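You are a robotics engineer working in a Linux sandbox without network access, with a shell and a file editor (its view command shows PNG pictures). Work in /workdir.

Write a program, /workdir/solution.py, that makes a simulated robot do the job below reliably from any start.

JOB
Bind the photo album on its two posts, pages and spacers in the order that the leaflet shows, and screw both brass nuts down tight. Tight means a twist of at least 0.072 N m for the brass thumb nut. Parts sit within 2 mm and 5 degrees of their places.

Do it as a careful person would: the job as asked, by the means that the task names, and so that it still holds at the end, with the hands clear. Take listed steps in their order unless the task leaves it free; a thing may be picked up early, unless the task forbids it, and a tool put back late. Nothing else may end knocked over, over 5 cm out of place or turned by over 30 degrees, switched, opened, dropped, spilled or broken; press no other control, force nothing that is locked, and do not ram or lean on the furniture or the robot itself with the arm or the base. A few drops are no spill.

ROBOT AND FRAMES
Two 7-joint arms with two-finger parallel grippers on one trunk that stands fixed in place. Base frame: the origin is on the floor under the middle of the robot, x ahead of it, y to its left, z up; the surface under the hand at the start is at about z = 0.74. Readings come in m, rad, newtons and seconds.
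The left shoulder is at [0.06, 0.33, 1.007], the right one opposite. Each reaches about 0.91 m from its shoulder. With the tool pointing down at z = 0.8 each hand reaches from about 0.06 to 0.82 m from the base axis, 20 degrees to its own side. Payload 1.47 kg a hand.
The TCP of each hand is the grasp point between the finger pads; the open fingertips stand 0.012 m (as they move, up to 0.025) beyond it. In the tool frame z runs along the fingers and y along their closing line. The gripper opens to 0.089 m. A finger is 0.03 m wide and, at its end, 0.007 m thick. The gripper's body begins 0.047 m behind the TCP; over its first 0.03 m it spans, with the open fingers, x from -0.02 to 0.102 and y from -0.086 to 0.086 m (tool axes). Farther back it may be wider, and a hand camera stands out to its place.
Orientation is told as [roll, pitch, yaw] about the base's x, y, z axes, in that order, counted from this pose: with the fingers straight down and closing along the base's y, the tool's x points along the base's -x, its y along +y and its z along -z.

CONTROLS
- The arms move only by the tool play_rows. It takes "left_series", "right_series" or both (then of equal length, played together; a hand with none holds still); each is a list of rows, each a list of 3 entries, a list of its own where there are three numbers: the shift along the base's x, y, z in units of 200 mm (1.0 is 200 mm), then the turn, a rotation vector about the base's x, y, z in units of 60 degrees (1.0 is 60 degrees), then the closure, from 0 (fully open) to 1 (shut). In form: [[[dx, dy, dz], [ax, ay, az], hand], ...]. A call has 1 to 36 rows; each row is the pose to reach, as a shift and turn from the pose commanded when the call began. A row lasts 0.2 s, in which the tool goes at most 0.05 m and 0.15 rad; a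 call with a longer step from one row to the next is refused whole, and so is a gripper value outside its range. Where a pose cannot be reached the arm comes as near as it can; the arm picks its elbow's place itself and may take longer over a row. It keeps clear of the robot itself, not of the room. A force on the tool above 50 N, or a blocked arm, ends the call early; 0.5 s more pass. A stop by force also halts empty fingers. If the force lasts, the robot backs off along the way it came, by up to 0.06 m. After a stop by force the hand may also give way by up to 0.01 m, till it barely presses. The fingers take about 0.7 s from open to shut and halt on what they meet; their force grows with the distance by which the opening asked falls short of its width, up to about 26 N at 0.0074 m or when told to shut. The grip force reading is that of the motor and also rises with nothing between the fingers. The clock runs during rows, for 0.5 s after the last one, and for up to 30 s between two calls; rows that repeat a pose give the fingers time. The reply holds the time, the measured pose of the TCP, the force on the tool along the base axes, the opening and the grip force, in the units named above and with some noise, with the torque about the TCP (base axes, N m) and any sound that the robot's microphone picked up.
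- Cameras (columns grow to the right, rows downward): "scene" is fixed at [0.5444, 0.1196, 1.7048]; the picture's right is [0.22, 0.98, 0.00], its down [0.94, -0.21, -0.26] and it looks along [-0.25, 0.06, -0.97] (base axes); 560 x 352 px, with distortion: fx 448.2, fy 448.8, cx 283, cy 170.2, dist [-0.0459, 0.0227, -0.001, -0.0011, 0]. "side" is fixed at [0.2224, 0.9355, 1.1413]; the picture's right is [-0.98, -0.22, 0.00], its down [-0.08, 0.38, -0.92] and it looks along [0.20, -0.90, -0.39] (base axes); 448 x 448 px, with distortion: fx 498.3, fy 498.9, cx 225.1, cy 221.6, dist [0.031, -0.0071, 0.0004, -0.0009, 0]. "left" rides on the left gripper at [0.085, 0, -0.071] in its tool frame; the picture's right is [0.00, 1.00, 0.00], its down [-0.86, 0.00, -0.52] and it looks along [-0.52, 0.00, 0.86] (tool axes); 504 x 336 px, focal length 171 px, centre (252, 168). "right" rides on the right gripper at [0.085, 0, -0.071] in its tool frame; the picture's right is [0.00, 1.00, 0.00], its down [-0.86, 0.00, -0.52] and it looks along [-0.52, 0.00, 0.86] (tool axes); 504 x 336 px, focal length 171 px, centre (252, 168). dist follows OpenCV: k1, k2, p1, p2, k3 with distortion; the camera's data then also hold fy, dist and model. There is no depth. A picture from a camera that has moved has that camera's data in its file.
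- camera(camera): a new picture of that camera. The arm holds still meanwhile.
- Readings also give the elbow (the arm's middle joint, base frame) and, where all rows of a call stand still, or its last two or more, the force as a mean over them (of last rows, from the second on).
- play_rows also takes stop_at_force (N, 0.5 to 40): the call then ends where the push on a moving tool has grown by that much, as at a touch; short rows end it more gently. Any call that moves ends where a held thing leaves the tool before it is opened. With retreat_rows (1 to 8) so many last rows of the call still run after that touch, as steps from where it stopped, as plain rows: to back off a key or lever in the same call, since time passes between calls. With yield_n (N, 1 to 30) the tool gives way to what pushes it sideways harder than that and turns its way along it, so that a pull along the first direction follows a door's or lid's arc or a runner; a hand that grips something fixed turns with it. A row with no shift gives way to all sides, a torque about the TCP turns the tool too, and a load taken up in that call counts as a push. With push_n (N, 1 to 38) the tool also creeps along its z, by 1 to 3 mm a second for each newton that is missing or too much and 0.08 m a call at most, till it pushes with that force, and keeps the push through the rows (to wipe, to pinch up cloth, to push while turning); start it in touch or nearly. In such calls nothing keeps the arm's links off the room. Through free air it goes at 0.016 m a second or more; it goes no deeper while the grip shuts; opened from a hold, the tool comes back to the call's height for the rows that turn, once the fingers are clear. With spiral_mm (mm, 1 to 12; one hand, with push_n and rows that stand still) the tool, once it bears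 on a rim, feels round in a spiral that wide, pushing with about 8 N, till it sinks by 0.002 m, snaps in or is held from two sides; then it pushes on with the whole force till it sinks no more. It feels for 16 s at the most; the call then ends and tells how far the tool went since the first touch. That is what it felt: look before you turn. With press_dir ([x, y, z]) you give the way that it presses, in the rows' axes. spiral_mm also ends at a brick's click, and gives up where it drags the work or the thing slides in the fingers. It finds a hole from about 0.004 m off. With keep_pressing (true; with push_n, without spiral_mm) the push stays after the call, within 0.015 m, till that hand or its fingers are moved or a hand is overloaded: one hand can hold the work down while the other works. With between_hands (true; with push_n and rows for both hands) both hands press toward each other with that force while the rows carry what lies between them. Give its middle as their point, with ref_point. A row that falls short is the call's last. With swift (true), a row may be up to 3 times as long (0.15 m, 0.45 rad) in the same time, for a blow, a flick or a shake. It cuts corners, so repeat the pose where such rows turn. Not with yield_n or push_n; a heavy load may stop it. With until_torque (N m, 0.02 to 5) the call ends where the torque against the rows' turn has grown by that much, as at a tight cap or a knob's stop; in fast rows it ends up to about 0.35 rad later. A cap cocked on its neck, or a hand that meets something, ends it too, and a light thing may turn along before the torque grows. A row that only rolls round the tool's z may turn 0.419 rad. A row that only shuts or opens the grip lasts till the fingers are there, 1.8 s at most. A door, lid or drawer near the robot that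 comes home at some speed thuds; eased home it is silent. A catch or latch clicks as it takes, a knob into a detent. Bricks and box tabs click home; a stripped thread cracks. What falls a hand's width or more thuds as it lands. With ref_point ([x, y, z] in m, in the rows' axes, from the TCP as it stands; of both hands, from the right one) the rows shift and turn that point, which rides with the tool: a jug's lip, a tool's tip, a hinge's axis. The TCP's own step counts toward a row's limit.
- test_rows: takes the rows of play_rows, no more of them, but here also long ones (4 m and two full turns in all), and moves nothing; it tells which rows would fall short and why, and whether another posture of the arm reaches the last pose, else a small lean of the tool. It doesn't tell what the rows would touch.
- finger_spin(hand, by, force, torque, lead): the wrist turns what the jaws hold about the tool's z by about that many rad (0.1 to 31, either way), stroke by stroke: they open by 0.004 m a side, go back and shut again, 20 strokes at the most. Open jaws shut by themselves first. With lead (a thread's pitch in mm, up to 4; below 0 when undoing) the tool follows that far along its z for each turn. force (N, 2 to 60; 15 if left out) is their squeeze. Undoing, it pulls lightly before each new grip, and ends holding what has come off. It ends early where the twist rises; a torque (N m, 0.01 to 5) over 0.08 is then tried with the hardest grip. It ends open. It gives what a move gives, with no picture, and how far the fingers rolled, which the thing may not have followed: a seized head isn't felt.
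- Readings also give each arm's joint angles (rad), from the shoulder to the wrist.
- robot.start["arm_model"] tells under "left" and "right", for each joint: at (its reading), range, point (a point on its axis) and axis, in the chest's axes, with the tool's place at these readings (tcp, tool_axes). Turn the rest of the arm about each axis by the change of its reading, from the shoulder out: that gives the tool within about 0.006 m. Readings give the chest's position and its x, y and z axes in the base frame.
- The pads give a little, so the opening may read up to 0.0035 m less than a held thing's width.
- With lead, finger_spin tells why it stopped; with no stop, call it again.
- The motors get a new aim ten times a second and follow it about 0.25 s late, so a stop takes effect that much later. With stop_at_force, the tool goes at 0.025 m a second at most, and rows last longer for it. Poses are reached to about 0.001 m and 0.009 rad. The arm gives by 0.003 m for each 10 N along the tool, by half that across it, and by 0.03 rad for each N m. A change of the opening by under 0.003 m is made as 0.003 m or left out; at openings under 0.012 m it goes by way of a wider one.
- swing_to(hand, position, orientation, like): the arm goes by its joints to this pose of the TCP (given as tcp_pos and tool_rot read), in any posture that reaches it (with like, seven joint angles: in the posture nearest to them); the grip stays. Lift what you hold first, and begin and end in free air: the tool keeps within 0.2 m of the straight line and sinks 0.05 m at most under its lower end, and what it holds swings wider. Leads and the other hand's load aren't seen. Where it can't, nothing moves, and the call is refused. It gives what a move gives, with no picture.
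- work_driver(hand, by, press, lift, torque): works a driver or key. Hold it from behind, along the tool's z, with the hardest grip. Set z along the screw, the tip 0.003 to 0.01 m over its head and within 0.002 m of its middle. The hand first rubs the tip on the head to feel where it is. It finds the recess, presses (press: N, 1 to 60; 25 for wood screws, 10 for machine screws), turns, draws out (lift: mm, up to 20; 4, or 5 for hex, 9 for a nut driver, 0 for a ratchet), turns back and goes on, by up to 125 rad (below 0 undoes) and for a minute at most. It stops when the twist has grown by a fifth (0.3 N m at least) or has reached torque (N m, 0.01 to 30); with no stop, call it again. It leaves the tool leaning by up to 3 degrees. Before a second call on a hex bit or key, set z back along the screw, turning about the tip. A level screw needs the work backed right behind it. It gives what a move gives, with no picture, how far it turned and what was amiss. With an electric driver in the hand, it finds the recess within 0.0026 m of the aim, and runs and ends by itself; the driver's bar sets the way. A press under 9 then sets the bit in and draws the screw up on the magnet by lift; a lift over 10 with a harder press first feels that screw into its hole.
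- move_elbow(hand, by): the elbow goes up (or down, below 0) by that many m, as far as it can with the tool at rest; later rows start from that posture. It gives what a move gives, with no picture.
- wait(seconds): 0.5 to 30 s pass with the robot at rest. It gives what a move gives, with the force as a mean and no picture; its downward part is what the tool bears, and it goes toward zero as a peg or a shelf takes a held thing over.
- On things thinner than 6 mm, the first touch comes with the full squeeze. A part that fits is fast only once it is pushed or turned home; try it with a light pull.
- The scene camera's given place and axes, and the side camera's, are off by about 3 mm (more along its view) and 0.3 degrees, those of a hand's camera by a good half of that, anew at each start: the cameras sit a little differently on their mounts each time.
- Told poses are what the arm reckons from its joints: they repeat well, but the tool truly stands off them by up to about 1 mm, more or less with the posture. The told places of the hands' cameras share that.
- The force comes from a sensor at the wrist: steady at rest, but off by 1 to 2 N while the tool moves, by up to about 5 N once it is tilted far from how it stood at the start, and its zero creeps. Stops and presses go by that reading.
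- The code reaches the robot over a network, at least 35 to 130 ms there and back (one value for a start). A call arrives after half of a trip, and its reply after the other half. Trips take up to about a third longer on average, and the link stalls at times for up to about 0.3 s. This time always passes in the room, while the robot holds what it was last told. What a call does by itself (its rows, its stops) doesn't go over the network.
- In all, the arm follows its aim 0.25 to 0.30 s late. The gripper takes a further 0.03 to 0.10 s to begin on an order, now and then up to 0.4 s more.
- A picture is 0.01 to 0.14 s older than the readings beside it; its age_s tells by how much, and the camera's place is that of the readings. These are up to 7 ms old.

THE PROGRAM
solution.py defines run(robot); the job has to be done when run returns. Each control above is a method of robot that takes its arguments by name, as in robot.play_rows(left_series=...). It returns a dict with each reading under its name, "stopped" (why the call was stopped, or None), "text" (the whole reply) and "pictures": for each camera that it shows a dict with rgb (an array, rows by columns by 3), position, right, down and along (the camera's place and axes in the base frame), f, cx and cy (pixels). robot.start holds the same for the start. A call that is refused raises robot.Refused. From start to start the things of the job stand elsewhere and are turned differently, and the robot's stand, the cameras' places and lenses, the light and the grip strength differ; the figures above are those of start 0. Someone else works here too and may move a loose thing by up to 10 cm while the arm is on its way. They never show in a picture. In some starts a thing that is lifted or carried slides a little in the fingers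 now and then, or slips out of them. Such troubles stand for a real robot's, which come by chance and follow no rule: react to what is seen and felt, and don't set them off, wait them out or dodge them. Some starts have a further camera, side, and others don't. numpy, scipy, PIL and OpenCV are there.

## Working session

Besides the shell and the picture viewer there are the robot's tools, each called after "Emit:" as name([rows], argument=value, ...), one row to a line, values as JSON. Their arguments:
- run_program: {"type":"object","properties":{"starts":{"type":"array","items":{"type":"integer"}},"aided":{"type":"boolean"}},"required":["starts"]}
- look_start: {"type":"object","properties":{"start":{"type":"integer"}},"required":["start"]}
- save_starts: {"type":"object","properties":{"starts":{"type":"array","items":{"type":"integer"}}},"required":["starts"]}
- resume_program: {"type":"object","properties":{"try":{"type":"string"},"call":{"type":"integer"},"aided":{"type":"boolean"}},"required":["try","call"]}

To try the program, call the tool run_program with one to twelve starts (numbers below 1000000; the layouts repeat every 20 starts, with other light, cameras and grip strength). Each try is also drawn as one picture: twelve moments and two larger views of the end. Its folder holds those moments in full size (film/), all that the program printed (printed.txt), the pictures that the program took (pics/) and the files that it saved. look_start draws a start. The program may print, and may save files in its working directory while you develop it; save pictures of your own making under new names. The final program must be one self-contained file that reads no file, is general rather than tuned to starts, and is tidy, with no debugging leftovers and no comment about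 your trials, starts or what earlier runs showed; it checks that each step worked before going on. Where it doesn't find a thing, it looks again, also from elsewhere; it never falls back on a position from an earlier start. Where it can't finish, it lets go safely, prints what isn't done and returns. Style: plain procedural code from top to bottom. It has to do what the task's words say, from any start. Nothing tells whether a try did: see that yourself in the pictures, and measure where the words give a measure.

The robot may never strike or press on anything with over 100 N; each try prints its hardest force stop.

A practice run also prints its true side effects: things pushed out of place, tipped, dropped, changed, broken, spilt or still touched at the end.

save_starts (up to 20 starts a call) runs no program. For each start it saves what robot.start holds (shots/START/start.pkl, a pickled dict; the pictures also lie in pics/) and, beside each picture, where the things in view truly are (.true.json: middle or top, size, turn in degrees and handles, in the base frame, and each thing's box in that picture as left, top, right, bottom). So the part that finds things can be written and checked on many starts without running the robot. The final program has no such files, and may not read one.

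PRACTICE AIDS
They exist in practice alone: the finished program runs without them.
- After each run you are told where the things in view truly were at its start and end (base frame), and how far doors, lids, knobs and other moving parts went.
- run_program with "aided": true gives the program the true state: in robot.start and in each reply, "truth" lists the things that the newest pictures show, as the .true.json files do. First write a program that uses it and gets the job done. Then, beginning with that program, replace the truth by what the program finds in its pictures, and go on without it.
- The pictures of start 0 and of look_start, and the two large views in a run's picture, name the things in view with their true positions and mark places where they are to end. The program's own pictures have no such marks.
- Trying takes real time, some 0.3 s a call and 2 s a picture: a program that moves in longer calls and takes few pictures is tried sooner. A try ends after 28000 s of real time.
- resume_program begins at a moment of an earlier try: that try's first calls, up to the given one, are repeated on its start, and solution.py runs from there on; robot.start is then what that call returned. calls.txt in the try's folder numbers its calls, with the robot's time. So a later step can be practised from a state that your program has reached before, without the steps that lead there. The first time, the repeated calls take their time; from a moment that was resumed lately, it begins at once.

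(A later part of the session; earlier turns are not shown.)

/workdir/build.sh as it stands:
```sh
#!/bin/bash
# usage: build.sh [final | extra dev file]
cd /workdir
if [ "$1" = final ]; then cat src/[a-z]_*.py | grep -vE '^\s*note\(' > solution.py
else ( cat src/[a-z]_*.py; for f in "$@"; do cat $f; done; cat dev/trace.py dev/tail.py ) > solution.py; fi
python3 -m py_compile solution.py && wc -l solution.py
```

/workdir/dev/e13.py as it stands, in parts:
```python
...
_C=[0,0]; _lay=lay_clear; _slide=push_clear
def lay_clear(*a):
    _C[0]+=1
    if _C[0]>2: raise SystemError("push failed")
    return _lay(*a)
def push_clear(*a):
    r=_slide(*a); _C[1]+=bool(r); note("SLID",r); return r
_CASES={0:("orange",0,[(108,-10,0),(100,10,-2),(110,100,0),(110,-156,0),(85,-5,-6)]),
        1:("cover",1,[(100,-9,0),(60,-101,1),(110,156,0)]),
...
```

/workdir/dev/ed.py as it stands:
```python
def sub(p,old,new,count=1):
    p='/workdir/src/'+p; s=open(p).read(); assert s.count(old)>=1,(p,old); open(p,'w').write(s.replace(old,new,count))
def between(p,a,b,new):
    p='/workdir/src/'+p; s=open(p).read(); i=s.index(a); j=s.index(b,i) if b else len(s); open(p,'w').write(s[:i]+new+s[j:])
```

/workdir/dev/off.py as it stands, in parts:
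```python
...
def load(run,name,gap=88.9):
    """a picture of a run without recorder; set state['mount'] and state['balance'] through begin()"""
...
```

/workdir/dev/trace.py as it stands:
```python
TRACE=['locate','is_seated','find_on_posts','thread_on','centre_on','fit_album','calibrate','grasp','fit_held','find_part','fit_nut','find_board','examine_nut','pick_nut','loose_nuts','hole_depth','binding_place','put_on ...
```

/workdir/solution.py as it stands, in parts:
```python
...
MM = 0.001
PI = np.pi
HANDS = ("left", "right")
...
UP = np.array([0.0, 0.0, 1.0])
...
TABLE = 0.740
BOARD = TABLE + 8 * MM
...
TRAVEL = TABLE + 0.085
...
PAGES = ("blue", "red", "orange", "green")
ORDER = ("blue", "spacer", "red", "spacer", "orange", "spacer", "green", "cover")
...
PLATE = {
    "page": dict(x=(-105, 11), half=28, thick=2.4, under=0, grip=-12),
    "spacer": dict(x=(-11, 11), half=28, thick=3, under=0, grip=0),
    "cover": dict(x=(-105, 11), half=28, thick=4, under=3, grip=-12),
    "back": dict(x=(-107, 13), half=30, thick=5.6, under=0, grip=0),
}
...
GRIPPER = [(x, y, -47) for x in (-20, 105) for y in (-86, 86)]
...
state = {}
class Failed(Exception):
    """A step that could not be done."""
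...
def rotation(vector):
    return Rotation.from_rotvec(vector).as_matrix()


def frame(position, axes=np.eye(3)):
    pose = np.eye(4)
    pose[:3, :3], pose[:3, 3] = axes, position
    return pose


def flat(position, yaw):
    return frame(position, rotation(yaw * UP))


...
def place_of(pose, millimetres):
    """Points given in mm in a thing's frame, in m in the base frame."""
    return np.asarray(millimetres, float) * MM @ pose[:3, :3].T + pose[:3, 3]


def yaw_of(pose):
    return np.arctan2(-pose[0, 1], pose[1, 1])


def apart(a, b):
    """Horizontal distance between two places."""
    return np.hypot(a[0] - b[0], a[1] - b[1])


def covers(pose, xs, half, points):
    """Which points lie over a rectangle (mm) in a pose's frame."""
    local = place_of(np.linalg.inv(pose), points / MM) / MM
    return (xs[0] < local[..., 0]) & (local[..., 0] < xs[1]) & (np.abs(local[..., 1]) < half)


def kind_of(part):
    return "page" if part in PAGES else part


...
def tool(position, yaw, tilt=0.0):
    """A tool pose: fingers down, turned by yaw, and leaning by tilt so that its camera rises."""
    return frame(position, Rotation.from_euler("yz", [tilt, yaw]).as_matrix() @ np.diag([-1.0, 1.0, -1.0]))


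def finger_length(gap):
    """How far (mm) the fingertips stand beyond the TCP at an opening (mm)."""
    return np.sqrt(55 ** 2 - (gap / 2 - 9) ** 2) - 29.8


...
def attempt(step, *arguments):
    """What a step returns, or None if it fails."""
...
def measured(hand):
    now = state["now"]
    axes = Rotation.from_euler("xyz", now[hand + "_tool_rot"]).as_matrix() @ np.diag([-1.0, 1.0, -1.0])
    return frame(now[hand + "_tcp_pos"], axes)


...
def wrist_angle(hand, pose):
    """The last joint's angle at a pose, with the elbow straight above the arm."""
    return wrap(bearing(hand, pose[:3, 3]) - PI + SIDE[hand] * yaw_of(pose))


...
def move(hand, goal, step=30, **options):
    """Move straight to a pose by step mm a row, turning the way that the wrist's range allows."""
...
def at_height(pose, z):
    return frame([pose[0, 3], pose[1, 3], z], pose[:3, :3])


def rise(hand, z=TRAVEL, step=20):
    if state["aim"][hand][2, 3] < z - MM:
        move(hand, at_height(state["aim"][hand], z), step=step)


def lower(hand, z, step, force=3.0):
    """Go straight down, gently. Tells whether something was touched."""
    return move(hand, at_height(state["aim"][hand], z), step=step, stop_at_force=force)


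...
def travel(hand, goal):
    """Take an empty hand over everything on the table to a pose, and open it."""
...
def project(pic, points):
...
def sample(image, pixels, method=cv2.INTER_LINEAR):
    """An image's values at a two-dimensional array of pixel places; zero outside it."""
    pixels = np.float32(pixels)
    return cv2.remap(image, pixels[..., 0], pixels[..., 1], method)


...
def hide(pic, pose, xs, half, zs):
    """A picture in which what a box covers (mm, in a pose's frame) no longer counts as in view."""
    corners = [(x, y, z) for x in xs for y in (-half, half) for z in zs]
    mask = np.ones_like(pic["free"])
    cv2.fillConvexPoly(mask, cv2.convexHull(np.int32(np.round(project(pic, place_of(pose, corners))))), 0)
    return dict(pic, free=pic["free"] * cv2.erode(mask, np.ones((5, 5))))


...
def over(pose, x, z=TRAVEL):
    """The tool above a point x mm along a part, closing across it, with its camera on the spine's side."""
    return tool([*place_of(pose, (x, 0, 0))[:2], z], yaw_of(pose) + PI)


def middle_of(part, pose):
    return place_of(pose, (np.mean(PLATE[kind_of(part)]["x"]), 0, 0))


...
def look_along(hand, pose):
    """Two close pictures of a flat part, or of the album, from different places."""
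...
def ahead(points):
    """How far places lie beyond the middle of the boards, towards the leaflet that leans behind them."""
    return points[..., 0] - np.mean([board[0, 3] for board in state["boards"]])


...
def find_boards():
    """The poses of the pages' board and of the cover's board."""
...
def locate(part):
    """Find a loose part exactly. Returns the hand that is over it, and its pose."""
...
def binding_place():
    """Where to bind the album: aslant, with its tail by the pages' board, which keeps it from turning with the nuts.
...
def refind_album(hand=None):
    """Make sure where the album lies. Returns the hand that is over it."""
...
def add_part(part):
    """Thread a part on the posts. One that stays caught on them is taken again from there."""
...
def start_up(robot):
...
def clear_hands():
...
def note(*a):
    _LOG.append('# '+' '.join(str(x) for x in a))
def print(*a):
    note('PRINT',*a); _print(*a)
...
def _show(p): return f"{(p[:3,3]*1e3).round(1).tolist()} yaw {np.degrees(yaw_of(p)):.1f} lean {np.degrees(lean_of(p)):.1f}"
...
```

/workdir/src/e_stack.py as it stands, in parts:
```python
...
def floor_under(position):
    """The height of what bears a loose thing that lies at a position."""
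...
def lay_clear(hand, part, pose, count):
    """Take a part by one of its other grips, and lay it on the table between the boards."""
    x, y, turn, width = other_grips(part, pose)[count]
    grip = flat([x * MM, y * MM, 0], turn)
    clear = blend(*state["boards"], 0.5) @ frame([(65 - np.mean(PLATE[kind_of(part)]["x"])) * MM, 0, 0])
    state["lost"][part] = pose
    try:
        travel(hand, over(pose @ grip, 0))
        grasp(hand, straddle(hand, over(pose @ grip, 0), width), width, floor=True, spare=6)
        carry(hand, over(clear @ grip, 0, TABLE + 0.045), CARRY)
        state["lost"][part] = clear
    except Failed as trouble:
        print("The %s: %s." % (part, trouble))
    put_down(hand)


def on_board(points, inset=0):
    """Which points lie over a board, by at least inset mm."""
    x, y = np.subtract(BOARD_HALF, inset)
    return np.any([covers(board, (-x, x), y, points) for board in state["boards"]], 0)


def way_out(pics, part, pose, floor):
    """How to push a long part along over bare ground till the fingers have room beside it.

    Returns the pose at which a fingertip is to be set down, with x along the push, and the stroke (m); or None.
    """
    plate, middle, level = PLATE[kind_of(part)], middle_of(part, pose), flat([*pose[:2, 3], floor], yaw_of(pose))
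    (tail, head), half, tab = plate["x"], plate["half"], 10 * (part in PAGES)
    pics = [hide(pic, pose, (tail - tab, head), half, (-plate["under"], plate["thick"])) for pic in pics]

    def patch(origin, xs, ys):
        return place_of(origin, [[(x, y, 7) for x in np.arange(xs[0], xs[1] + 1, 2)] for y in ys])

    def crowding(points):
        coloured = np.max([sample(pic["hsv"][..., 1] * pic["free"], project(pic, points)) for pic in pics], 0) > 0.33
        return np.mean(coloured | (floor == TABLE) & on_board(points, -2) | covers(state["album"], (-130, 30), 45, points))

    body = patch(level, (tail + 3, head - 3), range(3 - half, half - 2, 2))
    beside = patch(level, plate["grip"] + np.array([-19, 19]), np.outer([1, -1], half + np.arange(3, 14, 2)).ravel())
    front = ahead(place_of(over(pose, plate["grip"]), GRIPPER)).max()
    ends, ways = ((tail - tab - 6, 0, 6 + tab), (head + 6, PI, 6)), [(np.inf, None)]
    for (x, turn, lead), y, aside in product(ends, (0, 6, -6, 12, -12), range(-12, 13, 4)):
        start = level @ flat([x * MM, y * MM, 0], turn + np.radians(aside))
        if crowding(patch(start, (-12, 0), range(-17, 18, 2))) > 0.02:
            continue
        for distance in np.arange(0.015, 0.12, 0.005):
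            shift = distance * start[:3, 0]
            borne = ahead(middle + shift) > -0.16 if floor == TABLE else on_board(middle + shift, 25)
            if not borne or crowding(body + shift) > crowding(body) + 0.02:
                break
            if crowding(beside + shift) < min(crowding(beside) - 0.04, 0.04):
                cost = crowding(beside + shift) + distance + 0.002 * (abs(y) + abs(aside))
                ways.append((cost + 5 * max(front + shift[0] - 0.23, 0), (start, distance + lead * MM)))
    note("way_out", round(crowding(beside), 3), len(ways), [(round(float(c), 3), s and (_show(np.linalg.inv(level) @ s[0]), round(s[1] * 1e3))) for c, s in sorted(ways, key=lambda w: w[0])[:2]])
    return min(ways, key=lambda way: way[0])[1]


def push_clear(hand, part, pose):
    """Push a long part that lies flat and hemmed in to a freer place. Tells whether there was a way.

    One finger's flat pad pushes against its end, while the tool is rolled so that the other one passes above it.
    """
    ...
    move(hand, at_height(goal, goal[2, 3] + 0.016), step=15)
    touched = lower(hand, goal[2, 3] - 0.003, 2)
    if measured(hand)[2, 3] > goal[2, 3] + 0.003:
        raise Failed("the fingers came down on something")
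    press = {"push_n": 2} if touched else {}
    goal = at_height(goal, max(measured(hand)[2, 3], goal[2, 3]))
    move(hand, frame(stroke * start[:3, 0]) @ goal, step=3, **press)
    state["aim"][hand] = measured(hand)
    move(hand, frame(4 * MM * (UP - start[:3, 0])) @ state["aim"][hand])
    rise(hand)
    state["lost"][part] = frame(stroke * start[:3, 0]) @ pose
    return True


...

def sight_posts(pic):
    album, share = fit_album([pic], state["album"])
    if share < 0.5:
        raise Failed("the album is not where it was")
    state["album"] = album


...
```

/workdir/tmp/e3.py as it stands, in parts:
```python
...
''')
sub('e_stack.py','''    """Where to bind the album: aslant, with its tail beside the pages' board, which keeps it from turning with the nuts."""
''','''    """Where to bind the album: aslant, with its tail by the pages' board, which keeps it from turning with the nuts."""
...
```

```bash
cd /workdir; for s in 4 7; do echo "== $s"; grep -nE "way_out|SLID|TRIAL|push_clear|# locate|lower<grasp|floors" runs/052_start$s/log.txt | grep -vE "camera|travel<|rise|play_rows move<push_clear<push_clear<attempt<locate_clear  " | sed -E 's/play_rows //; s/<push_clear<push_clear<attempt<locate_clear//; s/j3=.*j7=[-0-9.]+//; s/stopped in row/row/; s/the force on the tool changed.*//; s/ r\[[^]]*\]//; s/\{.stop_at_force.: 3.0\}//' | cut -c1-170 | sed -n '7,$p' | head -48; done
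```

```text
== 4
108:# TRIAL o
122:# locate ['orange'] -> (left, [647.4, 325.1, 748.3] yaw -0.2 lean 0.7)
125:80 t110.7 move<lower<grasp<pick_part  L p[636.1, 324.7, 775.4] F[0.3, -0.5, 0.2] T[0.08, 0.03, 0.02] w66.0 g0.1  STOP:row 7 (left hand): 
137:# locate ['orange'] -> (left, [647.5, 325.1, 748.4] yaw 0.1 lean 0.5)
143:# way_out 0.475 64 [(0.06, ('[-121.0, 0.0, 0.0] yaw 0.0 lean 0.0', 51)), (0.063, ('[-121.0, 0.0, 0.0] yaw 0.0 lean 0.0', 56))]
146:94 t129.7 move<lower  L p[564.6, 324.6, 769.4] F[-0.2, 0.1, 0.8] T[0.01, 0.02, 0.01] w80.1 g0.2  STOP:row 11 (left hand): 
147:95 t133.8 move {'push_n': 2} L p[615.2, 324.8, 771.5] F[-1.8, 1.4, 2.2] T[-0.1, 0.1, -0.03] w80.3 g1.5  E[0.0, -0.2, 2.1]
150:# SLID True
160:# locate ['orange'] -> (left, [676.7, 326.1, 747.1] yaw 0.5 lean 0.4)
163:106 t148.0 move<lower<grasp<pick_part  L p[664.6, 326.4, 775.6] F[0.1, 0.3, 0.6] T[-0.05, 0.02, 0.01] w66.0 g0.3  STOP:row 7 (left hand): 
175:# locate ['orange'] -> (left, [677.0, 325.5, 747.6] yaw 0.3 lean 0.3)
181:# way_out 0.108 71 [(0.061, ('[-121.0, -0.0, 0.0] yaw 0.0 lean 0.0', 31)), (0.069, ('[-121.0, -0.0, 0.0] yaw 4.0 lean 0.0', 31))]
184:120 t166.6 move<lower  L p[593.8, 325.3, 769.3] F[-0.3, 0.3, 0.7] T[-0.06, -0.01, 0.01] w80.1 g0.2  STOP:row 11 (left hand): 
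185:121 t169.6 move {'push_n': 2} L p[624.8, 324.7, 771.7] F[-0.1, -0.1, 1.0] T[0.0, 0.03, 0.01] w80.1 g0.0  E[0.2, -0.6, 2.4]
188:# SLID True
198:# locate ['orange'] -> (left, [687.2, 325.6, 747.9] yaw 0.5 lean 0.2)
208:# floors [755.5 749.8]
211:141 t199.1 move<lower<grasp<lay_clear<lay_clear<locate_clear  L p[642.7, 327.3, 772.8] F[-0.2, 0.7, 0.4] T[-0.06, 0.02, -0.01] w66.0 g0.1  STOP:row 11 (left hand): 
226:# locate ['orange'] -> (left, [686.8, 324.4, 746.6] yaw 0.2 lean 1.0)
236:# floors [755.6 747.6]
239:162 t230.3 move<lower<grasp<lay_clear<lay_clear<locate_clear  L p[601.7, 326.9, 772.0] F[-0.3, 0.0, 0.7] T[-0.02, 0.02, 0.01] w66.0 g0.1  STOP:row 11 (left hand): 
254:# locate ['orange'] -> (left, [687.2, 323.8, 747.8] yaw 0.1 lean 0.2)
== 7
108:# TRIAL o
122:# locate ['orange'] -> (left, [599.6, 326.4, 748.0] yaw 0.3 lean 0.1)
125:80 t111.7 move<lower<grasp<pick_part  L p[587.3, 326.6, 775.7] F[0.0, 0.8, 0.8] T[-0.03, 0.02, 0.0] w66.0 g0.0  STOP:row 7 (left hand): 
137:# locate ['orange'] -> (left, [599.4, 326.5, 748.2] yaw 0.4 lean 0.5)
143:# way_out 0.45 64 [(0.092, ('[-121.0, 0.0, 0.0] yaw 0.0 lean 0.0', 51)), (0.1, ('[-121.0, 0.0, 0.0] yaw 4.0 lean 0.0', 51))]
146:94 t131.0 move<lower  L p[516.4, 326.1, 769.1] F[-0.2, 0.2, 0.9] T[-0.06, 0.04, 0.0] w79.9 g0.6  STOP:row 10 (left hand): 
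147:95 t135.4 move {'push_n': 2} L p[566.9, 326.5, 771.9] F[-0.7, 0.6, 0.5] T[-0.02, 0.01, -0.01] w79.9 g0.6  E[-0.2, 0.2, 2.8]
150:# SLID True
160:# locate ['orange'] -> (left, [630.4, 327.1, 747.9] yaw 0.5 lean 0.2)
163:106 t150.9 move<lower<grasp<pick_part  L p[618.7, 326.6, 768.0] F[0.1, 0.3, 0.5] T[-0.04, 0.05, 0.01] w66.0 g0.4  STOP:row 11 (left hand): 
170:# TRIAL xSo
184:# locate ['orange'] -> (left, [590.8, 346.3, 751.2] yaw -1.3 lean 0.9)
187:123 t174.1 move<lower<grasp<pick_part  L p[579.3, 346.4, 776.0] F[-0.2, 0.4, 0.4] T[-0.03, 0.03, 0.02] w65.5 g0.5  STOP:row 6 (left hand): 
199:# locate ['orange'] -> (left, [590.7, 346.2, 750.7] yaw -1.0 lean 1.1)
205:# way_out 0.5 43 [(0.104, ('[-121.0, -6.0, 0.0] yaw -0.0 lean 0.0', 61)), (0.111, ('[-121.0, -6.0, 0.0] yaw -4.0 lean 0.0', 61))]
208:137 t192.9 move<lower  L p[507.8, 341.7, 769.1] F[0.3, 0.2, 0.9] T[-0.05, 0.09, 0.0] w80.9 g0.7  STOP:row 11 (left hand): 
209:138 t198.4 move {'push_n': 2} L p[568.2, 340.6, 770.1] F[-0.1, 0.2, 0.0] T[-0.02, 0.0, 0.0] w80.4 g0.0  E[-0.1, -0.0, 1.0]
212:# SLID True
220:# locate ['orange'] -> (left, [649.0, 349.2, 751.5] yaw 2.9 lean 0.9)
223:147 t211.9 move<lower<grasp<pick_part  L p[637.2, 348.4, 774.7] F[-0.7, 0.0, 0.3] T[-0.01, -0.06, -0.01] w66.5 g0.1  STOP:row 8 (left hand): 
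235:# locate ['orange'] -> (left, [648.8, 349.1, 750.4] yaw 2.8 lean 1.0)
241:# way_out 0.0 1 [(inf, None)]
242:# SLID False
251:# floors [747.6 755.8]
254:169 t242.4 move<lower<grasp<lay_clear<lay_clear<locate_clear  L p[603.5, 344.7, 771.6] F[-0.3, 0.3, 0.9] T[-0.03, 0.02, 0.0] w66.5 g0.0  STOP:row 11 (left hand): 
272:# locate ['orange'] -> (left, [602.5, 126.0, 740.5] yaw 0.7 lean 0.2)
275:185 t268.7 move<lower<grasp<pick_part  L p[590.9, 125.3, 760.1] F[0.0, 0.4, 0.6] T[-0.05, 0.02, 0.02] w66.0 g0.1  STOP:row 11 (left hand): 
282:# TRIAL xSxRo
296:# locate ['orange'] -> (left, [601.7, 435.7, 748.6] yaw 0.1 lean 0.5)
299:202 t294.4 move<lower<grasp<pick_part  L p[590.6, 435.6, 775.9] F[0.0, 0.6, 0.9] T[-0.07, 0.05, 0.01] w65.5 g0.1  STOP:row 7 (left hand): 
311:# locate ['orange'] -> (left, [601.8, 435.8, 748.6] yaw 0.0 lean 0.1)
317:# way_out 0.425 16 [(0.088, ('[-121.0, 0.0, 0.0] yaw -4.0 lean 0.0', 51)), (0.095, ('[-121.0, 0.0, 0.0] yaw -8.0 lean 0.0', 51))]
320:216 t312.9 move<lower  L p[518.6, 432.4, 769.3] F[0.0, 0.4, 1.0] T[-0.06, 0.07, 0.0] w80.9 g0.5  STOP:row 11 (left hand): 
321:217 t317.3 move {'push_n': 2} L p[568.8, 429.3, 771.9] F[0.2, 0.1, 0.5] T[-0.02, 0.03, 0.01] w80.4 g0.0  E[-0.4, -0.3, 2.6]
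324:# SLID True
334:# locate ['orange'] -> (left, [633.1, 434.9, 748.2] yaw -0.5 lean 0.3)
337:228 t332.5 move<lower<grasp<pick_part  L p[621.2, 435.5, 767.8] F[0.0, 0.2, 0.7] T[0.0, 0.03, 0.01] w65.5 g0.0  STOP:row 11 (left hand): 
344:# TRIAL xSo
358:# locate ['orange'] -> (left, [601.0, 178.8, 741.2] yaw -0.6 lean 0.3)
361:245 t358.4 move<lower<grasp<pick_part  L p[589.2, 179.0, 768.0] F[0.4, 0.1, 0.6] T[0.03, 0.04, 0.0] w65.5 g0.3  STOP:row 7 (left hand): 
373:# locate ['orange'] -> (left, [600.7, 178.6, 741.2] yaw -0.5 lean 0.6)
379:# way_out 0.5 1 [(inf, None)]
380:# SLID False
389:# floors [739.8 747.7]
392:267 t391.2 move<lower<grasp<lay_clear<lay_clear<locate_clear  L p[555.9, 175.6, 764.2] F[0.3, -0.1, 0.2] T[0.03, 0.08, 0.03] w65.5 g0.1  STOP:row 10 (left hand): 
407:# locate ['orange'] -> (left, [601.9, 181.0, 746.1] yaw -0.7 lean 0.5)
417:# floors [739.8 747.6]
420:288 t425.7 move<lower<grasp<lay_clear<lay_clear<locate_clear  L p[516.9, 179.6, 764.2] F[0.4, 0.2, 0.9] T[-0.01, 0.07, 0.02] w66.0 g0.1  STOP:row 11 (left hand): 
```

```bash
cd /workdir; python3 - <<'E'
import sys; sys.path.insert(0,'dev')
from ed import *
between('e_stack.py','def way_out(pics, part, pose, floor):','def sight_posts(pic):','''def way_out(pics, part, pose, floor):
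    """How to push a long part along over bare ground till the fingers have room beside it.

    Returns the pose at which a fingertip is to be set down, with x along the push, and the stroke (m); or None.
    At a page's tail, the fingertip first rides over the tab and the rim, up to the photo.
    """
    plate, middle, level = PLATE[kind_of(part)], middle_of(part, pose), flat([*pose[:2, 3], floor], yaw_of(pose))
    (tail, head), half = plate["x"], plate["half"]
    tab, rim = (10, 5) if part in PAGES else (0, 0)
    pics = [hide(pic, pose, (tail - tab, head), half, (-plate["under"], plate["thick"])) for pic in pics]

    def patch(origin, xs, ys):
        return place_of(origin, [[(x, y, 7) for x in np.arange(xs[0], xs[1] + 1, 2)] for y in ys])

    def crowding(points):
        coloured = np.max([sample(pic["hsv"][..., 1] * pic["free"], project(pic, points)) for pic in pics], 0) > 0.33
        by_album = covers(state["album"], (-130, 30), 45, points)
        return np.mean(coloured | by_album | (on_board(points, -2) & (floor == TABLE)))

    body = patch(level, (tail + 3, head - 3), range(3 - half, half - 2, 2))
    beside = patch(level, plate["grip"] + np.array([-19, 19]), np.outer([1, -1], half + np.arange(3, 14, 2)).ravel())
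    front = ahead(place_of(over(pose, plate["grip"]), GRIPPER)).max()
    ends, ways = ((tail - tab - 6, 0, 6 + tab + rim), (head + 6, PI, 6)), [(np.inf, None)]
    for (x, turn, lead), y, aside in product(ends, (0, 6, -6, 12, -12), range(-12, 13, 4)):
        start = level @ flat([x * MM, y * MM, 0], turn + np.radians(aside))
        if crowding(patch(start, (-12, 0), range(-17, 18, 2))) > 0.02:
            continue
        for distance in np.arange(0.015, 0.12, 0.005):
            shift = distance * start[:3, 0]
            borne = ahead(middle + shift) > -0.16 if floor == TABLE else on_board(middle + shift, 25)
            if not borne or crowding(body + shift) > crowding(body) + 0.02:
                break
            if crowding(beside + shift) < min(crowding(beside) - 0.04, 0.04):
                cost = crowding(beside + shift) + distance + 0.002 * (abs(y) + abs(aside))
                ways.append((cost + 5 * max(front + shift[0] - 0.23, 0), (start, distance + lead * MM)))
    note("way_out", round(crowding(beside), 3), len(ways), [(round(float(c), 3), s and (_show(np.linalg.inv(level) @ s[0]), round(s[1] * 1e3))) for c, s in sorted(ways, key=lambda w: w[0])[:2]])
    return min(ways, key=lambda way: way[0])[1]


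def push_clear(hand, part, pose):
    """Push a long part that lies flat and hemmed in to a freer place, if there is a way.

    One finger's flat pad pushes against its end, while the tool is rolled so that the other one passes above it.
    """
    floor = floor_under(pose[:3, 3])
    if part == "spacer" or floor > BOARD or max(pose[2, 3], middle_of(part, pose)[2]) > floor + 5 * MM:
        return
    way = way_out(look_along(hand, pose), part, pose, floor)
    if way is None:
        return
    (start, stroke), gap = way, 80
    rolled, along = start @ frame([0, 0, 0], rotation([0, -0.13, 0])), start[:3, 0]
    goal = min((rolled @ tool([gap / 2 * MM, 0, finger_length(gap) * MM], turn) for turn in (PI / 2, -PI / 2)),
               key=lambda goal: abs(wrist_angle(hand, goal)))
    state["gap"][hand] = gap
    move(hand, at_height(goal, TRAVEL))
    move(hand, at_height(goal, goal[2, 3] + 0.016), step=15)
    press = {"push_n": 2} if lower(hand, goal[2, 3] - 0.003, 2) else {}
    z = max(measured(hand)[2, 3], goal[2, 3])
    if z > goal[2, 3] + 0.003:
        raise Failed("the fingers came down on something")
    move(hand, frame(stroke * along) @ at_height(goal, z), step=3, **press)
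    state["aim"][hand], state["lost"][part] = measured(hand), frame(stroke * along) @ pose
    move(hand, frame(4 * MM * (UP - along)) @ state["aim"][hand])
    rise(hand)


def locate_clear(part, misses):
    """Find a part, given the poses at which it could not be taken. One that seems stuck is first moved elsewhere."""
    hand, pose = locate(part)
    if len(misses) > 1 or any(apart(pose[:3, 3], miss[:3, 3]) < 0.012 for miss in misses):
        for rescue, *way in [(push_clear,)] + [(lay_clear, count) for count in range(5)]:
            before = state["lost"][part] = pose
            attempt(rescue, hand, part, pose, *way)
            hand, pose = locate(part)
            if apart(pose[:3, 3], before[:3, 3]) > 0.012:
                break
    return hand, pose


''')
sub('e_stack.py','''    state["lost"][part] = pose
    try:
        travel(hand, over(pose @ grip, 0))''','''    try:
        travel(hand, over(pose @ grip, 0))''')
sub('e_stack.py','def on_board(points, inset=0):','def on_board(points, inset):')
s=open('dev/e13.py').read()
s=s.replace('''    if _C[0]>2: raise SystemError("push failed")\n''','')
s=s.replace('''    r=_slide(*a); _C[1]+=bool(r); note("SLID",r); return r''','''    b=state["lost"][a[1]]; _slide(*a); r=state["lost"][a[1]] is not b; _C[1]+=r; note("SLID",r)''')
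s=s.replace('[(108,-10,0),(100,10,-2),(110,100,0),(110,-156,0),(85,-5,-6)]','[(108,-10,0),(110,100,0),(85,-5,-6),(125,-156,0)]')
open('dev/e13.py','w').write(s)
E
./build.sh final; awk 'length>120' solution.py | wc -l
```

```text
1704 solution.py
0
```

Emit:
run_program(starts=[5020])

```text
start 5020: the program ran to its end; ended at 978 s after 465 calls; force stops 0; side effects: none; picture: runs/053_start5020/film.png
truly, at the start (base frame, m): album back middle [0.398, 0.178, 0.76], turned 65.0 degrees; lake page middle [0.453, 0.33, 0.759], turned -90.0 degrees; spacer strip middle [0.48, 0.025, 0.757], turned -90.0 degrees; poppies page middle [0.317, 0.44, 0.759], turned -90.0 degrees; spacer strip middle [0.425, 0.025, 0.757], turned -90.0 degrees; sunset page middle [0.453, 0.44, 0.759], turned -90.0 degrees; spacer strip middle [0.37, 0.025, 0.757], turned -90.0 degrees; daisies page middle [0.317, 0.33, 0.759], turned -90.0 degrees; album cover middle [0.435, -0.09, 0.756], turned -90.0 degrees; brass thumb nut middle [0.304, -0.053, 0.754], turned -146.0 degrees; brass thumb nut middle [0.484, 0.099, 0.746], turned -150.0 degrees; album cover board middle [0.39, -0.035, 0.748], turned -90.0 degrees; album page board middle [0.39, 0.385, 0.748], turned -90.0 degrees; cardboard base middle [0.411, -0.249, 0.745], turned 81.0 degrees; photo album leaflet middle [0.675, 0.189, 0.873], turned -97.0 degrees
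truly, at the end (base frame, m): album back middle [0.318, 0.201, 0.76], turned -120.0 degrees; lake page middle [0.314, 0.203, 0.749], turned -119.0 degrees; spacer strip middle [0.359, 0.178, 0.755], turned -119.0 degrees; poppies page middle [0.313, 0.203, 0.754], turned -119.0 degrees; spacer strip middle [0.359, 0.177, 0.75], turned -119.0 degrees; sunset page middle [0.314, 0.203, 0.76], turned -119.0 degrees; spacer strip middle [0.359, 0.178, 0.761], turned -119.0 degrees; daisies page middle [0.314, 0.204, 0.765], turned -119.0 degrees; album cover middle [0.318, 0.201, 0.768], turned -119.0 degrees; brass thumb nut middle [0.368, 0.193, 0.778], turned 157.0 degrees; brass thumb nut middle [0.35, 0.162, 0.778], turned -116.0 degrees; cardboard base middle [0.411, -0.249, 0.745], turned 81.0 degrees; album page board middle [0.39, 0.385, 0.748], turned -90.0 degrees; album cover board middle [0.39, -0.035, 0.748], turned -90.0 degrees; photo album leaflet middle [0.675, 0.189, 0.873], turned -97.0 degrees
The album is bound and both nuts are tight.
```

Emit:
save_starts(starts=[5020])

```text
shots/5020: start.pkl, pics/000_scene.true.json, pics/000_right.true.json, pics/000_left.true.json, pics/000_side.true.json
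```

```bash
cd /workdir; cp solution.py dev/final_v5.py; cat > dev/e14.py <<'E'


# ---- resume after the orange page fell
def run(robot):
    now=robot.start
    robot.start=pickle.load(open('/workdir/shots/5020/start.pkl','rb'))
    start_up(robot)
    state["now"]={**state["now"],**now}
    state["aim"]={hand: measured(hand) for hand in HANDS}
    state["boards"]=find_boards(); state["place"]=binding_place()
    state["album"]=flat([0.356,0.189,TABLE],np.radians(-20)); state["stack"]=["blue","spacer","red","spacer"]
    refind_album()
    for part in ORDER[4:7]: add_part(part)
    print("done",state["stack"])
    clear_hands()
E
./build.sh dev/e14.py; ls shots/5020
```

```text
1820 solution.py
pics
start.pkl
```

Emit:
resume_program(try="048_start5020", call=305)

```text
start 5020: the program ran to its end; ended at 662 s after 203 calls; force stops 0; side effects: none; picture: runs/055_start5020/film.png
truly, at the start (base frame, m): album back middle [0.398, 0.178, 0.76], turned 65.0 degrees; lake page middle [0.453, 0.33, 0.759], turned -90.0 degrees; spacer strip middle [0.48, 0.025, 0.757], turned -90.0 degrees; poppies page middle [0.317, 0.44, 0.759], turned -90.0 degrees; spacer strip middle [0.425, 0.025, 0.757], turned -90.0 degrees; sunset page middle [0.453, 0.44, 0.759], turned -90.0 degrees; spacer strip middle [0.37, 0.025, 0.757], turned -90.0 degrees; daisies page middle [0.317, 0.33, 0.759], turned -90.0 degrees; album cover middle [0.435, -0.09, 0.756], turned -90.0 degrees; brass thumb nut middle [0.304, -0.053, 0.754], turned -146.0 degrees; brass thumb nut middle [0.484, 0.099, 0.746], turned -150.0 degrees; album cover board middle [0.39, -0.035, 0.748], turned -90.0 degrees; album page board middle [0.39, 0.385, 0.748], turned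 -90.0 degrees; cardboard base middle [0.411, -0.249, 0.745], turned 81.0 degrees; photo album leaflet middle [0.675, 0.189, 0.873], turned -97.0 degrees
truly, at the end (base frame, m): album back middle [0.312, 0.205, 0.76], turned -111.0 degrees; lake page middle [0.308, 0.206, 0.749], turned -111.0 degrees; spacer strip middle [0.356, 0.188, 0.75], turned -111.0 degrees; poppies page middle [0.308, 0.206, 0.754], turned -111.0 degrees; spacer strip middle [0.356, 0.188, 0.755], turned -111.0 degrees; sunset page middle [0.307, 0.207, 0.76], turned -111.0 degrees; spacer strip middle [0.356, 0.187, 0.761], turned -111.0 degrees; daisies page middle [0.307, 0.206, 0.765], turned -111.0 degrees; album cover middle [0.435, -0.09, 0.756], turned -90.0 degrees; brass thumb nut middle [0.304, -0.053, 0.754], turned -146.0 degrees; brass thumb nut middle [0.484, 0.099, 0.746], turned -150.0 degrees; cardboard base middle [0.411, -0.249, 0.745], turned 81.0 degrees; album page board middle [0.39, 0.385, 0.748], turned -90.0 degrees; album cover board middle [0.39, -0.035, 0.748], turned -90.0 degrees; photo album leaflet middle [0.675, 0.189, 0.873], turned -97.0 degrees
The orange: the fingers came down on something.
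The orange: the fingers missed what they were to take.
done ['blue', 'spacer', 'red', 'spacer', 'orange', 'spacer', 'green']
clock 662 cpu 16 pics 46
```

```bash
cd /workdir; grep -nE "way_out|push_n|# locate|floors|PRINT" runs/055_start5020/log.txt | sed -E 's/play_rows //; s/j3=.*j7=[-0-9.]+//; s/ r\[[^]]*\]//' | cut -c1-170 | head -20; ./build.sh dev/e13.py
```

```text
34:# locate ['orange'] -> (left, [475.3, 380.3, 747.3] yaw -7.5 lean 0.4)
39:# PRINT The orange: the fingers came down on something.
71:# locate ['orange'] -> (left, [475.2, 380.3, 746.9] yaw -7.5 lean 0.3)
77:# way_out 0.446 77 [(0.166, ('[-121.0, 0.0, 0.0] yaw 12.0 lean 0.0', 76)), (0.175, ('[-121.0, 0.0, 0.0] yaw 12.0 lean 0.0', 81))]
81:54 t461.8 move<push_clear<attempt<locate_clear<add_part {'push_n': 2} L p[468.2, 405.0, 774.6] F[-0.4, -0.4, 0.7] T[0.04, -0.01, 0.01] w80.0 g0.3  E[-0.3, -0.0, 5.7]
93:# locate ['orange'] -> (left, [476.5, 380.1, 746.5] yaw -7.5 lean 0.3)
103:# floors [755.1 755.1]
111:# PRINT The orange: the fingers missed what they were to take.
121:# locate ['orange'] -> (left, [476.5, 380.3, 746.8] yaw -7.4 lean 0.4)
131:# floors [750.8 747.4]
151:# locate ['orange'] -> (left, [501.1, 172.0, 739.7] yaw -0.9 lean 0.1)
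200:# locate ['spacer'] -> (left, [370.8, 24.9, 754.8] yaw 0.4 lean 0.4)
249:# locate ['green'] -> (left, [368.6, 333.7, 755.3] yaw -4.7 lean 0.2)
296:# PRINT done ['blue', 'spacer', 'red', 'spacer', 'orange', 'spacer', 'green']
1847 solution.py
```

Emit:
run_program(starts=[4,10], aided=true)

```text
start 4: the program ran to its end; ended at 570 s after 381 calls; force stops 0; side effects: none; picture: runs/056_start4/film.png
truly, at the start (base frame, m): album back middle [0.567, 0.129, 0.76], turned -54.0 degrees; lake page middle [0.603, 0.28, 0.759], turned -90.0 degrees; spacer strip middle [0.644, -0.026, 0.757], turned -91.0 degrees; poppies page middle [0.467, 0.39, 0.759], turned -90.0 degrees; spacer strip middle [0.589, -0.026, 0.757], turned -91.0 degrees; sunset page middle [0.603, 0.39, 0.759], turned -90.0 degrees; spacer strip middle [0.534, -0.025, 0.757], turned -91.0 degrees; daisies page middle [0.467, 0.28, 0.759], turned -90.0 degrees; album cover middle [0.598, -0.141, 0.756], turned -91.0 degrees; brass thumb nut middle [0.403, -0.121, 0.747], turned -81.0 degrees; brass thumb nut middle [0.475, -0.07, 0.754], turned -179.0 degrees; album cover board middle [0.554, -0.086, 0.748], turned -91.0 degrees; album page board middle [0.54, 0.335, 0.748], turned -90.0 degrees; cardboard base middle [0.55, -0.3, 0.745], turned 95.0 degrees; photo album leaflet middle [0.855, 0.218, 0.873], turned -103.0 degrees
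truly, at the end (base frame, m): album back middle [0.458, 0.158, 0.76], turned -111.0 degrees; lake page middle [0.454, 0.16, 0.749], turned -112.0 degrees; spacer strip middle [0.644, -0.026, 0.757], turned -91.0 degrees; poppies page middle [0.466, 0.387, 0.759], turned -87.0 degrees; spacer strip middle [0.589, -0.026, 0.757], turned -91.0 degrees; sunset page middle [0.605, 0.123, 0.743], turned -91.0 degrees; spacer strip middle [0.534, -0.025, 0.757], turned -91.0 degrees; daisies page middle [0.467, 0.28, 0.759], turned -90.0 degrees; album cover middle [0.598, -0.141, 0.756], turned -91.0 degrees; brass thumb nut middle [0.403, -0.121, 0.747], turned -81.0 degrees; brass thumb nut middle [0.475, -0.07, 0.754], turned -179.0 degrees; cardboard base middle [0.55, -0.3, 0.745], turned 95.0 degrees; album page board middle [0.54, 0.335, 0.748], turned -90.0 degrees; album cover board middle [0.554, -0.086, 0.748], turned -91.0 degrees
the fingers came down on something
the fingers came down on something
the fingers came down on something
the fingers came down on something
the fingers came down on something
The orange: the fingers missed what they were to take.
The orange: the fingers missed what they were to take.
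The orange: the fingers missed what they were to take.
The orange: stopped in row 8 (left hand): the held thing left the tool; the commanded pose is now the measured one.
orange o xSxSo xSo xSo xRRRRRo
clock 570 cpu 53 pics 74

start 10: the program ran to its end; ended at 239 s after 168 calls; force stops 0; side effects: none; picture: runs/056_start10/film.png
truly, at the start (base frame, m): album back middle [0.379, 0.067, 0.76], turned -118.0 degrees; lake page middle [0.529, 0.237, 0.759], turned -87.0 degrees; spacer strip middle [0.53, -0.075, 0.757], turned -90.0 degrees; poppies page middle [0.388, 0.34, 0.759], turned -87.0 degrees; spacer strip middle [0.475, -0.075, 0.757], turned -90.0 degrees; sunset page middle [0.524, 0.347, 0.759], turned -87.0 degrees; spacer strip middle [0.42, -0.075, 0.757], turned -90.0 degrees; daisies page middle [0.393, 0.23, 0.759], turned -87.0 degrees; album cover middle [0.485, -0.19, 0.756], turned -90.0 degrees; brass thumb nut middle [0.305, -0.252, 0.754], turned -122.0 degrees; brass thumb nut middle [0.563, 0.001, 0.747], turned 7.0 degrees; cardboard base middle [0.461, -0.343, 0.745], turned 90.0 degrees; album cover board middle [0.44, -0.135, 0.748], turned -90.0 degrees; album page board middle [0.463, 0.289, 0.748], turned -87.0 degrees; photo album leaflet middle [0.745, 0.147, 0.873], turned -97.0 degrees
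truly, at the end (base frame, m): album back middle [0.392, 0.108, 0.76], turned -108.0 degrees; lake page middle [0.387, 0.109, 0.749], turned -108.0 degrees; spacer strip middle [0.53, -0.075, 0.757], turned -90.0 degrees; poppies page middle [0.388, 0.34, 0.759], turned -87.0 degrees; spacer strip middle [0.475, -0.075, 0.757], turned -90.0 degrees; sunset page middle [0.519, 0.292, 0.751], turned -90.0 degrees; spacer strip middle [0.42, -0.075, 0.757], turned -90.0 degrees; daisies page middle [0.393, 0.23, 0.759], turned -87.0 degrees; album cover middle [0.485, -0.19, 0.756], turned -90.0 degrees; brass thumb nut middle [0.305, -0.252, 0.754], turned -122.0 degrees; brass thumb nut middle [0.563, 0.001, 0.747], turned 7.0 degrees; cardboard base middle [0.461, -0.343, 0.745], turned 90.0 degrees; album cover board middle [0.44, -0.135, 0.748], turned -90.0 degrees; album page board middle [0.464, 0.289, 0.748], turned -87.0 degrees
the fingers came down on something
the fingers came down on something
the fingers came down on something
the fingers came down on something
orange o xSxSxSx
clock 239 cpu 25 pics 41
```

```bash
cd /workdir; for s in 10 4; do echo == $s; grep -nE "way_out|push_n|# locate|lower<push|lower<grasp" runs/056_start$s/log.txt | sed -E 's/play_rows //; s/j3=.*j7=[-0-9.]+//; s/ r\[[^]]*\]//; s/<push_clear<attempt<locate_clear//; s/STOP.*//; s/ T\[[^]]*\]//;s/\{.stop_at_force.: 3.0\}//' | cut -c1-150 | sed -n '7,26p'; done; sed -n 78,84p runs/055_start5020/log.txt | cut -c1-330
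```

```text
== 10
126:# locate ['orange'] -> (left, [572.4, 281.1, 751.3] yaw 1.4 lean 0.7)
129:83 t110.1 move<lower<grasp<pick_part  L p[560.2, 280.8, 775.8] F[-0.4, 0.6, 1.2] w66.0 g0.0  
141:# locate ['orange'] -> (left, [572.2, 281.2, 751.0] yaw 1.2 lean 0.7)
147:# way_out 0.475 63 [(0.118, ('[17.0, 0.0, 0.0] yaw 176.0 lean 0.0', 91)), (0.13, ('[17.0, 6.0, 0.0] yaw 176.0 lean 0.0', 91))]
150:97 t129.0 move<lower<push_clear  L p[552.1, 283.5, 769.2] F[-0.7, -0.2, 1.8] w80.0 g0.0  
151:98 t136.0 move<push_clear {'push_n': 2} L p[462.4, 288.1, 774.2] F[1.5, -0.2, 3.0] w80.9 g1.9  E[1.7, 0.2, 5.0]
164:# locate ['orange'] -> (left, [529.7, 282.7, 748.7] yaw -2.6 lean 0.6)
167:109 t151.1 move<lower<grasp<pick_part  L p[517.6, 283.7, 776.1] F[-0.4, 0.5, 1.0] w66.0 g0.0  
179:# locate ['orange'] -> (left, [529.7, 282.8, 748.1] yaw -2.8 lean 0.2)
185:# way_out 0.479 60 [(0.194, ('[-121.0, 0.0, 0.0] yaw 12.0 lean 0.0', 96)), (0.206, ('[-121.0, 6.0, 0.0] yaw 12.0 lean 0.0', 96))]
188:123 t169.4 move<lower<push_clear  L p[446.9, 294.4, 769.3] F[-0.4, -0.5, 1.2] w80.0 g0.3  
189:124 t176.3 move<push_clear {'push_n': 2} L p[537.7, 309.1, 774.3] F[-1.9, 0.5, 2.6] w80.3 g1.9  E[-0.2, -0.5, 5.0]
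190:125 t177.3 move<push_clear {'push_n': 2} L p[540.6, 309.1, 774.0] F[-2.3, 0.1, 3.2] w80.9 g1.8  E[-0.1, -0.9, 4.7]
203:# locate ['orange'] -> (left, [547.5, 286.0, 748.0] yaw -2.1 lean 0.3)
206:136 t191.6 move<lower<grasp<pick_part  L p[535.6, 286.2, 775.9] F[-0.7, 0.6, 1.2] w66.0 g0.2  
218:# locate ['orange'] -> (left, [547.5, 285.9, 747.7] yaw -2.0 lean 0.2)
224:# way_out 0.442 58 [(0.187, ('[-121.0, 0.0, 0.0] yaw 12.0 lean 0.0', 81)), (0.195, ('[-121.0, 0.0, 0.0] yaw 12.0 lean 0.0', 76))]
227:150 t209.7 move<lower<push_clear  L p[463.6, 296.4, 769.5] F[-0.3, 0.0, 1.3] w80.0 g0.2  
228:151 t215.9 move<push_clear {'push_n': 2} L p[542.7, 310.9, 775.1] F[-0.1, 0.1, 1.2] w80.0 g0.0  E[-0.7, 0.2, 5.6]
241:# locate ['orange'] -> (left, [572.4, 290.6, 747.9] yaw -0.1 lean 0.4)
== 4
134:# locate ['orange'] -> (left, [646.7, 322.5, 750.9] yaw -1.7 lean 0.3)
137:89 t118.3 move<lower<grasp<pick_part  L p[635.1, 323.1, 775.9] F[-0.1, 0.2, 0.6] w66.0 g0.1  
149:# locate ['orange'] -> (left, [646.6, 322.6, 751.1] yaw -1.3 lean 0.6)
155:# way_out 0.492 58 [(0.068, ('[-121.0, 0.0, 0.0] yaw 0.0 lean 0.0', 61)), (0.075, ('[-121.0, 0.0, 0.0] yaw -4.0 lean 0.0', 61))]
158:103 t137.2 move<lower<push_clear  L p[563.8, 324.3, 769.8] F[-1.1, 0.5, 1.7] w80.1 g0.1  
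159:104 t142.2 move<push_clear {'push_n': 2} L p[624.0, 323.0, 774.7] F[0.2, -0.4, 0.6] w80.1 g0.0  E[-0.2, -0.2, 4.9]
172:# locate ['orange'] -> (left, [672.4, 324.4, 748.0] yaw -0.2 lean 0.4)
175:115 t156.8 move<lower<grasp<pick_part  L p[660.4, 324.7, 775.9] F[-0.4, 0.5, 1.1] w66.0 g0.1  
187:# locate ['orange'] -> (left, [672.1, 324.4, 747.4] yaw -0.1 lean 0.5)
193:# way_out 0.175 111 [(0.036, ('[-121.0, 0.0, 0.0] yaw -0.0 lean 0.0', 36)), (0.044, ('[-121.0, 0.0, 0.0] yaw -4.0 lean 0.0', 36))]
196:129 t175.7 move<lower<push_clear  L p[589.5, 323.8, 769.3] F[-0.2, 0.3, 0.6] w80.1 g0.4  
197:130 t178.8 move<push_clear {'push_n': 2} L p[625.5, 323.8, 771.8] F[-0.6, 0.5, 0.6] w80.1 g0.6  E[0.7, -0.6, 2.5]
210:# locate ['orange'] -> (left, [687.8, 325.1, 748.2] yaw 0.4 lean 0.3)
213:141 t194.2 move<lower<grasp<pick_part  L p[675.5, 325.2, 767.5] F[0.2, 0.0, 0.3] w66.0 g0.0  
234:# locate ['orange'] -> (left, [649.2, 433.9, 748.2] yaw -0.6 lean 0.3)
237:158 t218.4 move<lower<grasp<pick_part  L p[637.6, 434.4, 775.6] F[0.1, 0.4, 0.5] w66.0 g0.0  
249:# locate ['orange'] -> (left, [649.5, 433.8, 748.3] yaw -0.7 lean 0.5)
255:# way_out 0.45 28 [(0.072, ('[-121.0, 0.0, 0.0] yaw 0.0 lean 0.0', 56)), (0.077, ('[-121.0, 0.0, 0.0] yaw 0.0 lean 0.0', 61))]
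258:172 t236.8 move<lower<push_clear  L p[565.9, 434.6, 769.3] F[-0.3, 0.0, 0.5] w80.1 g0.0  
259:173 t241.4 move<push_clear {'push_n': 2} L p[621.9, 433.6, 771.4] F[-1.3, 0.2, 1.2] w80.3 g1.1  E[-0.2, -0.5, 2.1]
51 t451.7 play_rows move<push_clear<attempt<locate_clear<add_part  L p[392.9, 399.1, 824.8] r[0.134, 0.004, -1.489] F[-0.2, -0.5, 0.2] T[0.08, -0.03, 0.01] w80.0 g0.0 j3=0.17 j7=1.35 E[0.2, 0.1, -0.2]
52 t453.1 play_rows move<push_clear<attempt<locate_clear<add_part  L p[392.5, 398.9, 784.8] r[0.133, 0.005, -1.49] F[-0.4, -0.4, 0.2] T[0.05, -0.05, 0.01] w80.0 g0.0 j3=0.18 j7=1.37 E[-0.2, -0.1, 0.1]
53 t455.8 play_rows move<lower<push_clear<attempt<locate_clear<add_part {'stop_at_force': 3.0} L p[393.1, 399.0, 768.9] r[0.132, 0.004, -1.489] F[-0.2, -0.3, 1.4] T[0.05, -0.01, 0.0] w80.0 g0.2 j3=0.18 j7=1.38 STOP:stopped in row 10 (left hand): the force on the tool changed by as much as was asked; the commanded pose now lies o
54 t461.8 play_rows move<push_clear<attempt<locate_clear<add_part {'push_n': 2} L p[468.2, 405.0, 774.6] r[0.127, 0.003, -1.49] F[-0.4, -0.4, 0.7] T[0.04, -0.01, 0.01] w80.0 g0.3 j3=0.16 j7=1.49 E[-0.3, -0.0, 5.7]
55 t462.8 play_rows move<push_clear<attempt<locate_clear<add_part  L p[463.8, 404.7, 777.6] r[0.129, 0.003, -1.49] F[-0.3, -0.5, 0.2] T[0.07, -0.04, 0.01] w80.0 g0.0 j3=0.16 j7=1.49 E[-0.4, 0.0, -1.0]
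56 t464.2 play_rows move<rise<push_clear<attempt<locate_clear<add_part  L p[463.1, 404.6, 824.9] r[0.129, 0.003, -1.49] F[-0.1, -0.8, 0.4] T[0.12, -0.01, 0.02] w80.0 g0.1 j3=0.17 j7=1.44 E[-1.0, -0.1, -0.1]
57 t469.1 play_rows move<travel<centre_on<find_part<attempt<locate  L p[491.3, 394.1, 839.9] r[0.002, -0.005, 3.009] F[0.1, -0.7, 0.2] T[0.1, 0.01, 0.01] w88.8 g0.0 j3=0.20 j7=-0.26 E[-0.2, -0.0, -0.1]
```

```bash
cd /workdir; python3 - <<'E'
import sys; sys.path.insert(0,'dev')
from ed import *
sub('e_stack.py','''    Returns the pose at which a fingertip is to be set down, with x along the push, and the stroke (m); or None.''',
'''    Returns the pose at which a fingertip is to be set down, with x facing the part's end, and the stroke; or None.''')
sub('e_stack.py','''        start = level @ flat([x * MM, y * MM, 0], turn + np.radians(aside))
''','''        start = level @ flat([x * MM, y * MM, 0], turn)
        along = rotation(np.radians(aside) * UP) @ start[:3, 0]
''')
sub('e_stack.py','shift = distance * start[:3, 0]','shift = distance * along')
sub('e_stack.py','(start, distance + lead * MM)','(start, shift + lead * MM * along)')
sub('e_stack.py','round(s[1] * 1e3)','(s[1] * 1e3).round()')
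sub('e_stack.py','''    (start, stroke), gap = way, 80
    rolled, along = start @ frame([0, 0, 0], rotation([0, -0.13, 0])), start[:3, 0]
''','''    (start, stroke), gap = way, 86
    rolled = start @ frame([0, 0, 0], rotation([0, -0.095, 0]))
''')
sub('e_stack.py','frame(stroke * along) @ at_height','frame(stroke) @ at_height')
sub('e_stack.py','frame(stroke * along) @ pose','frame(stroke) @ pose')
sub('e_stack.py','(UP - along)','(UP - start[:3, 0])')
sub('e_stack.py','''    move(hand, frame(stroke) @ at_height(goal, z), step=3, **press)''','''    move(hand, frame(stroke) @ at_height(goal, z), step=4, **press)''')
sub('e_stack.py','{"push_n": 2}','{"push_n": 4}')
s=open('dev/e13.py').read()
s=s.replace('[(108,-10,0),(110,100,0),(85,-5,-6),(125,-156,0)]','[(108,-10,0),(85,-5,-6),(60,3,3),(100,10,-2)]')
open('dev/e13.py','w').write(s)
s=open('dev/e14.py').read().replace('ORDER[4:7]','ORDER[4:5]'); open('dev/e14.py','w').write(s)
E
./build.sh dev/e14.py
```

```text
1821 solution.py
```

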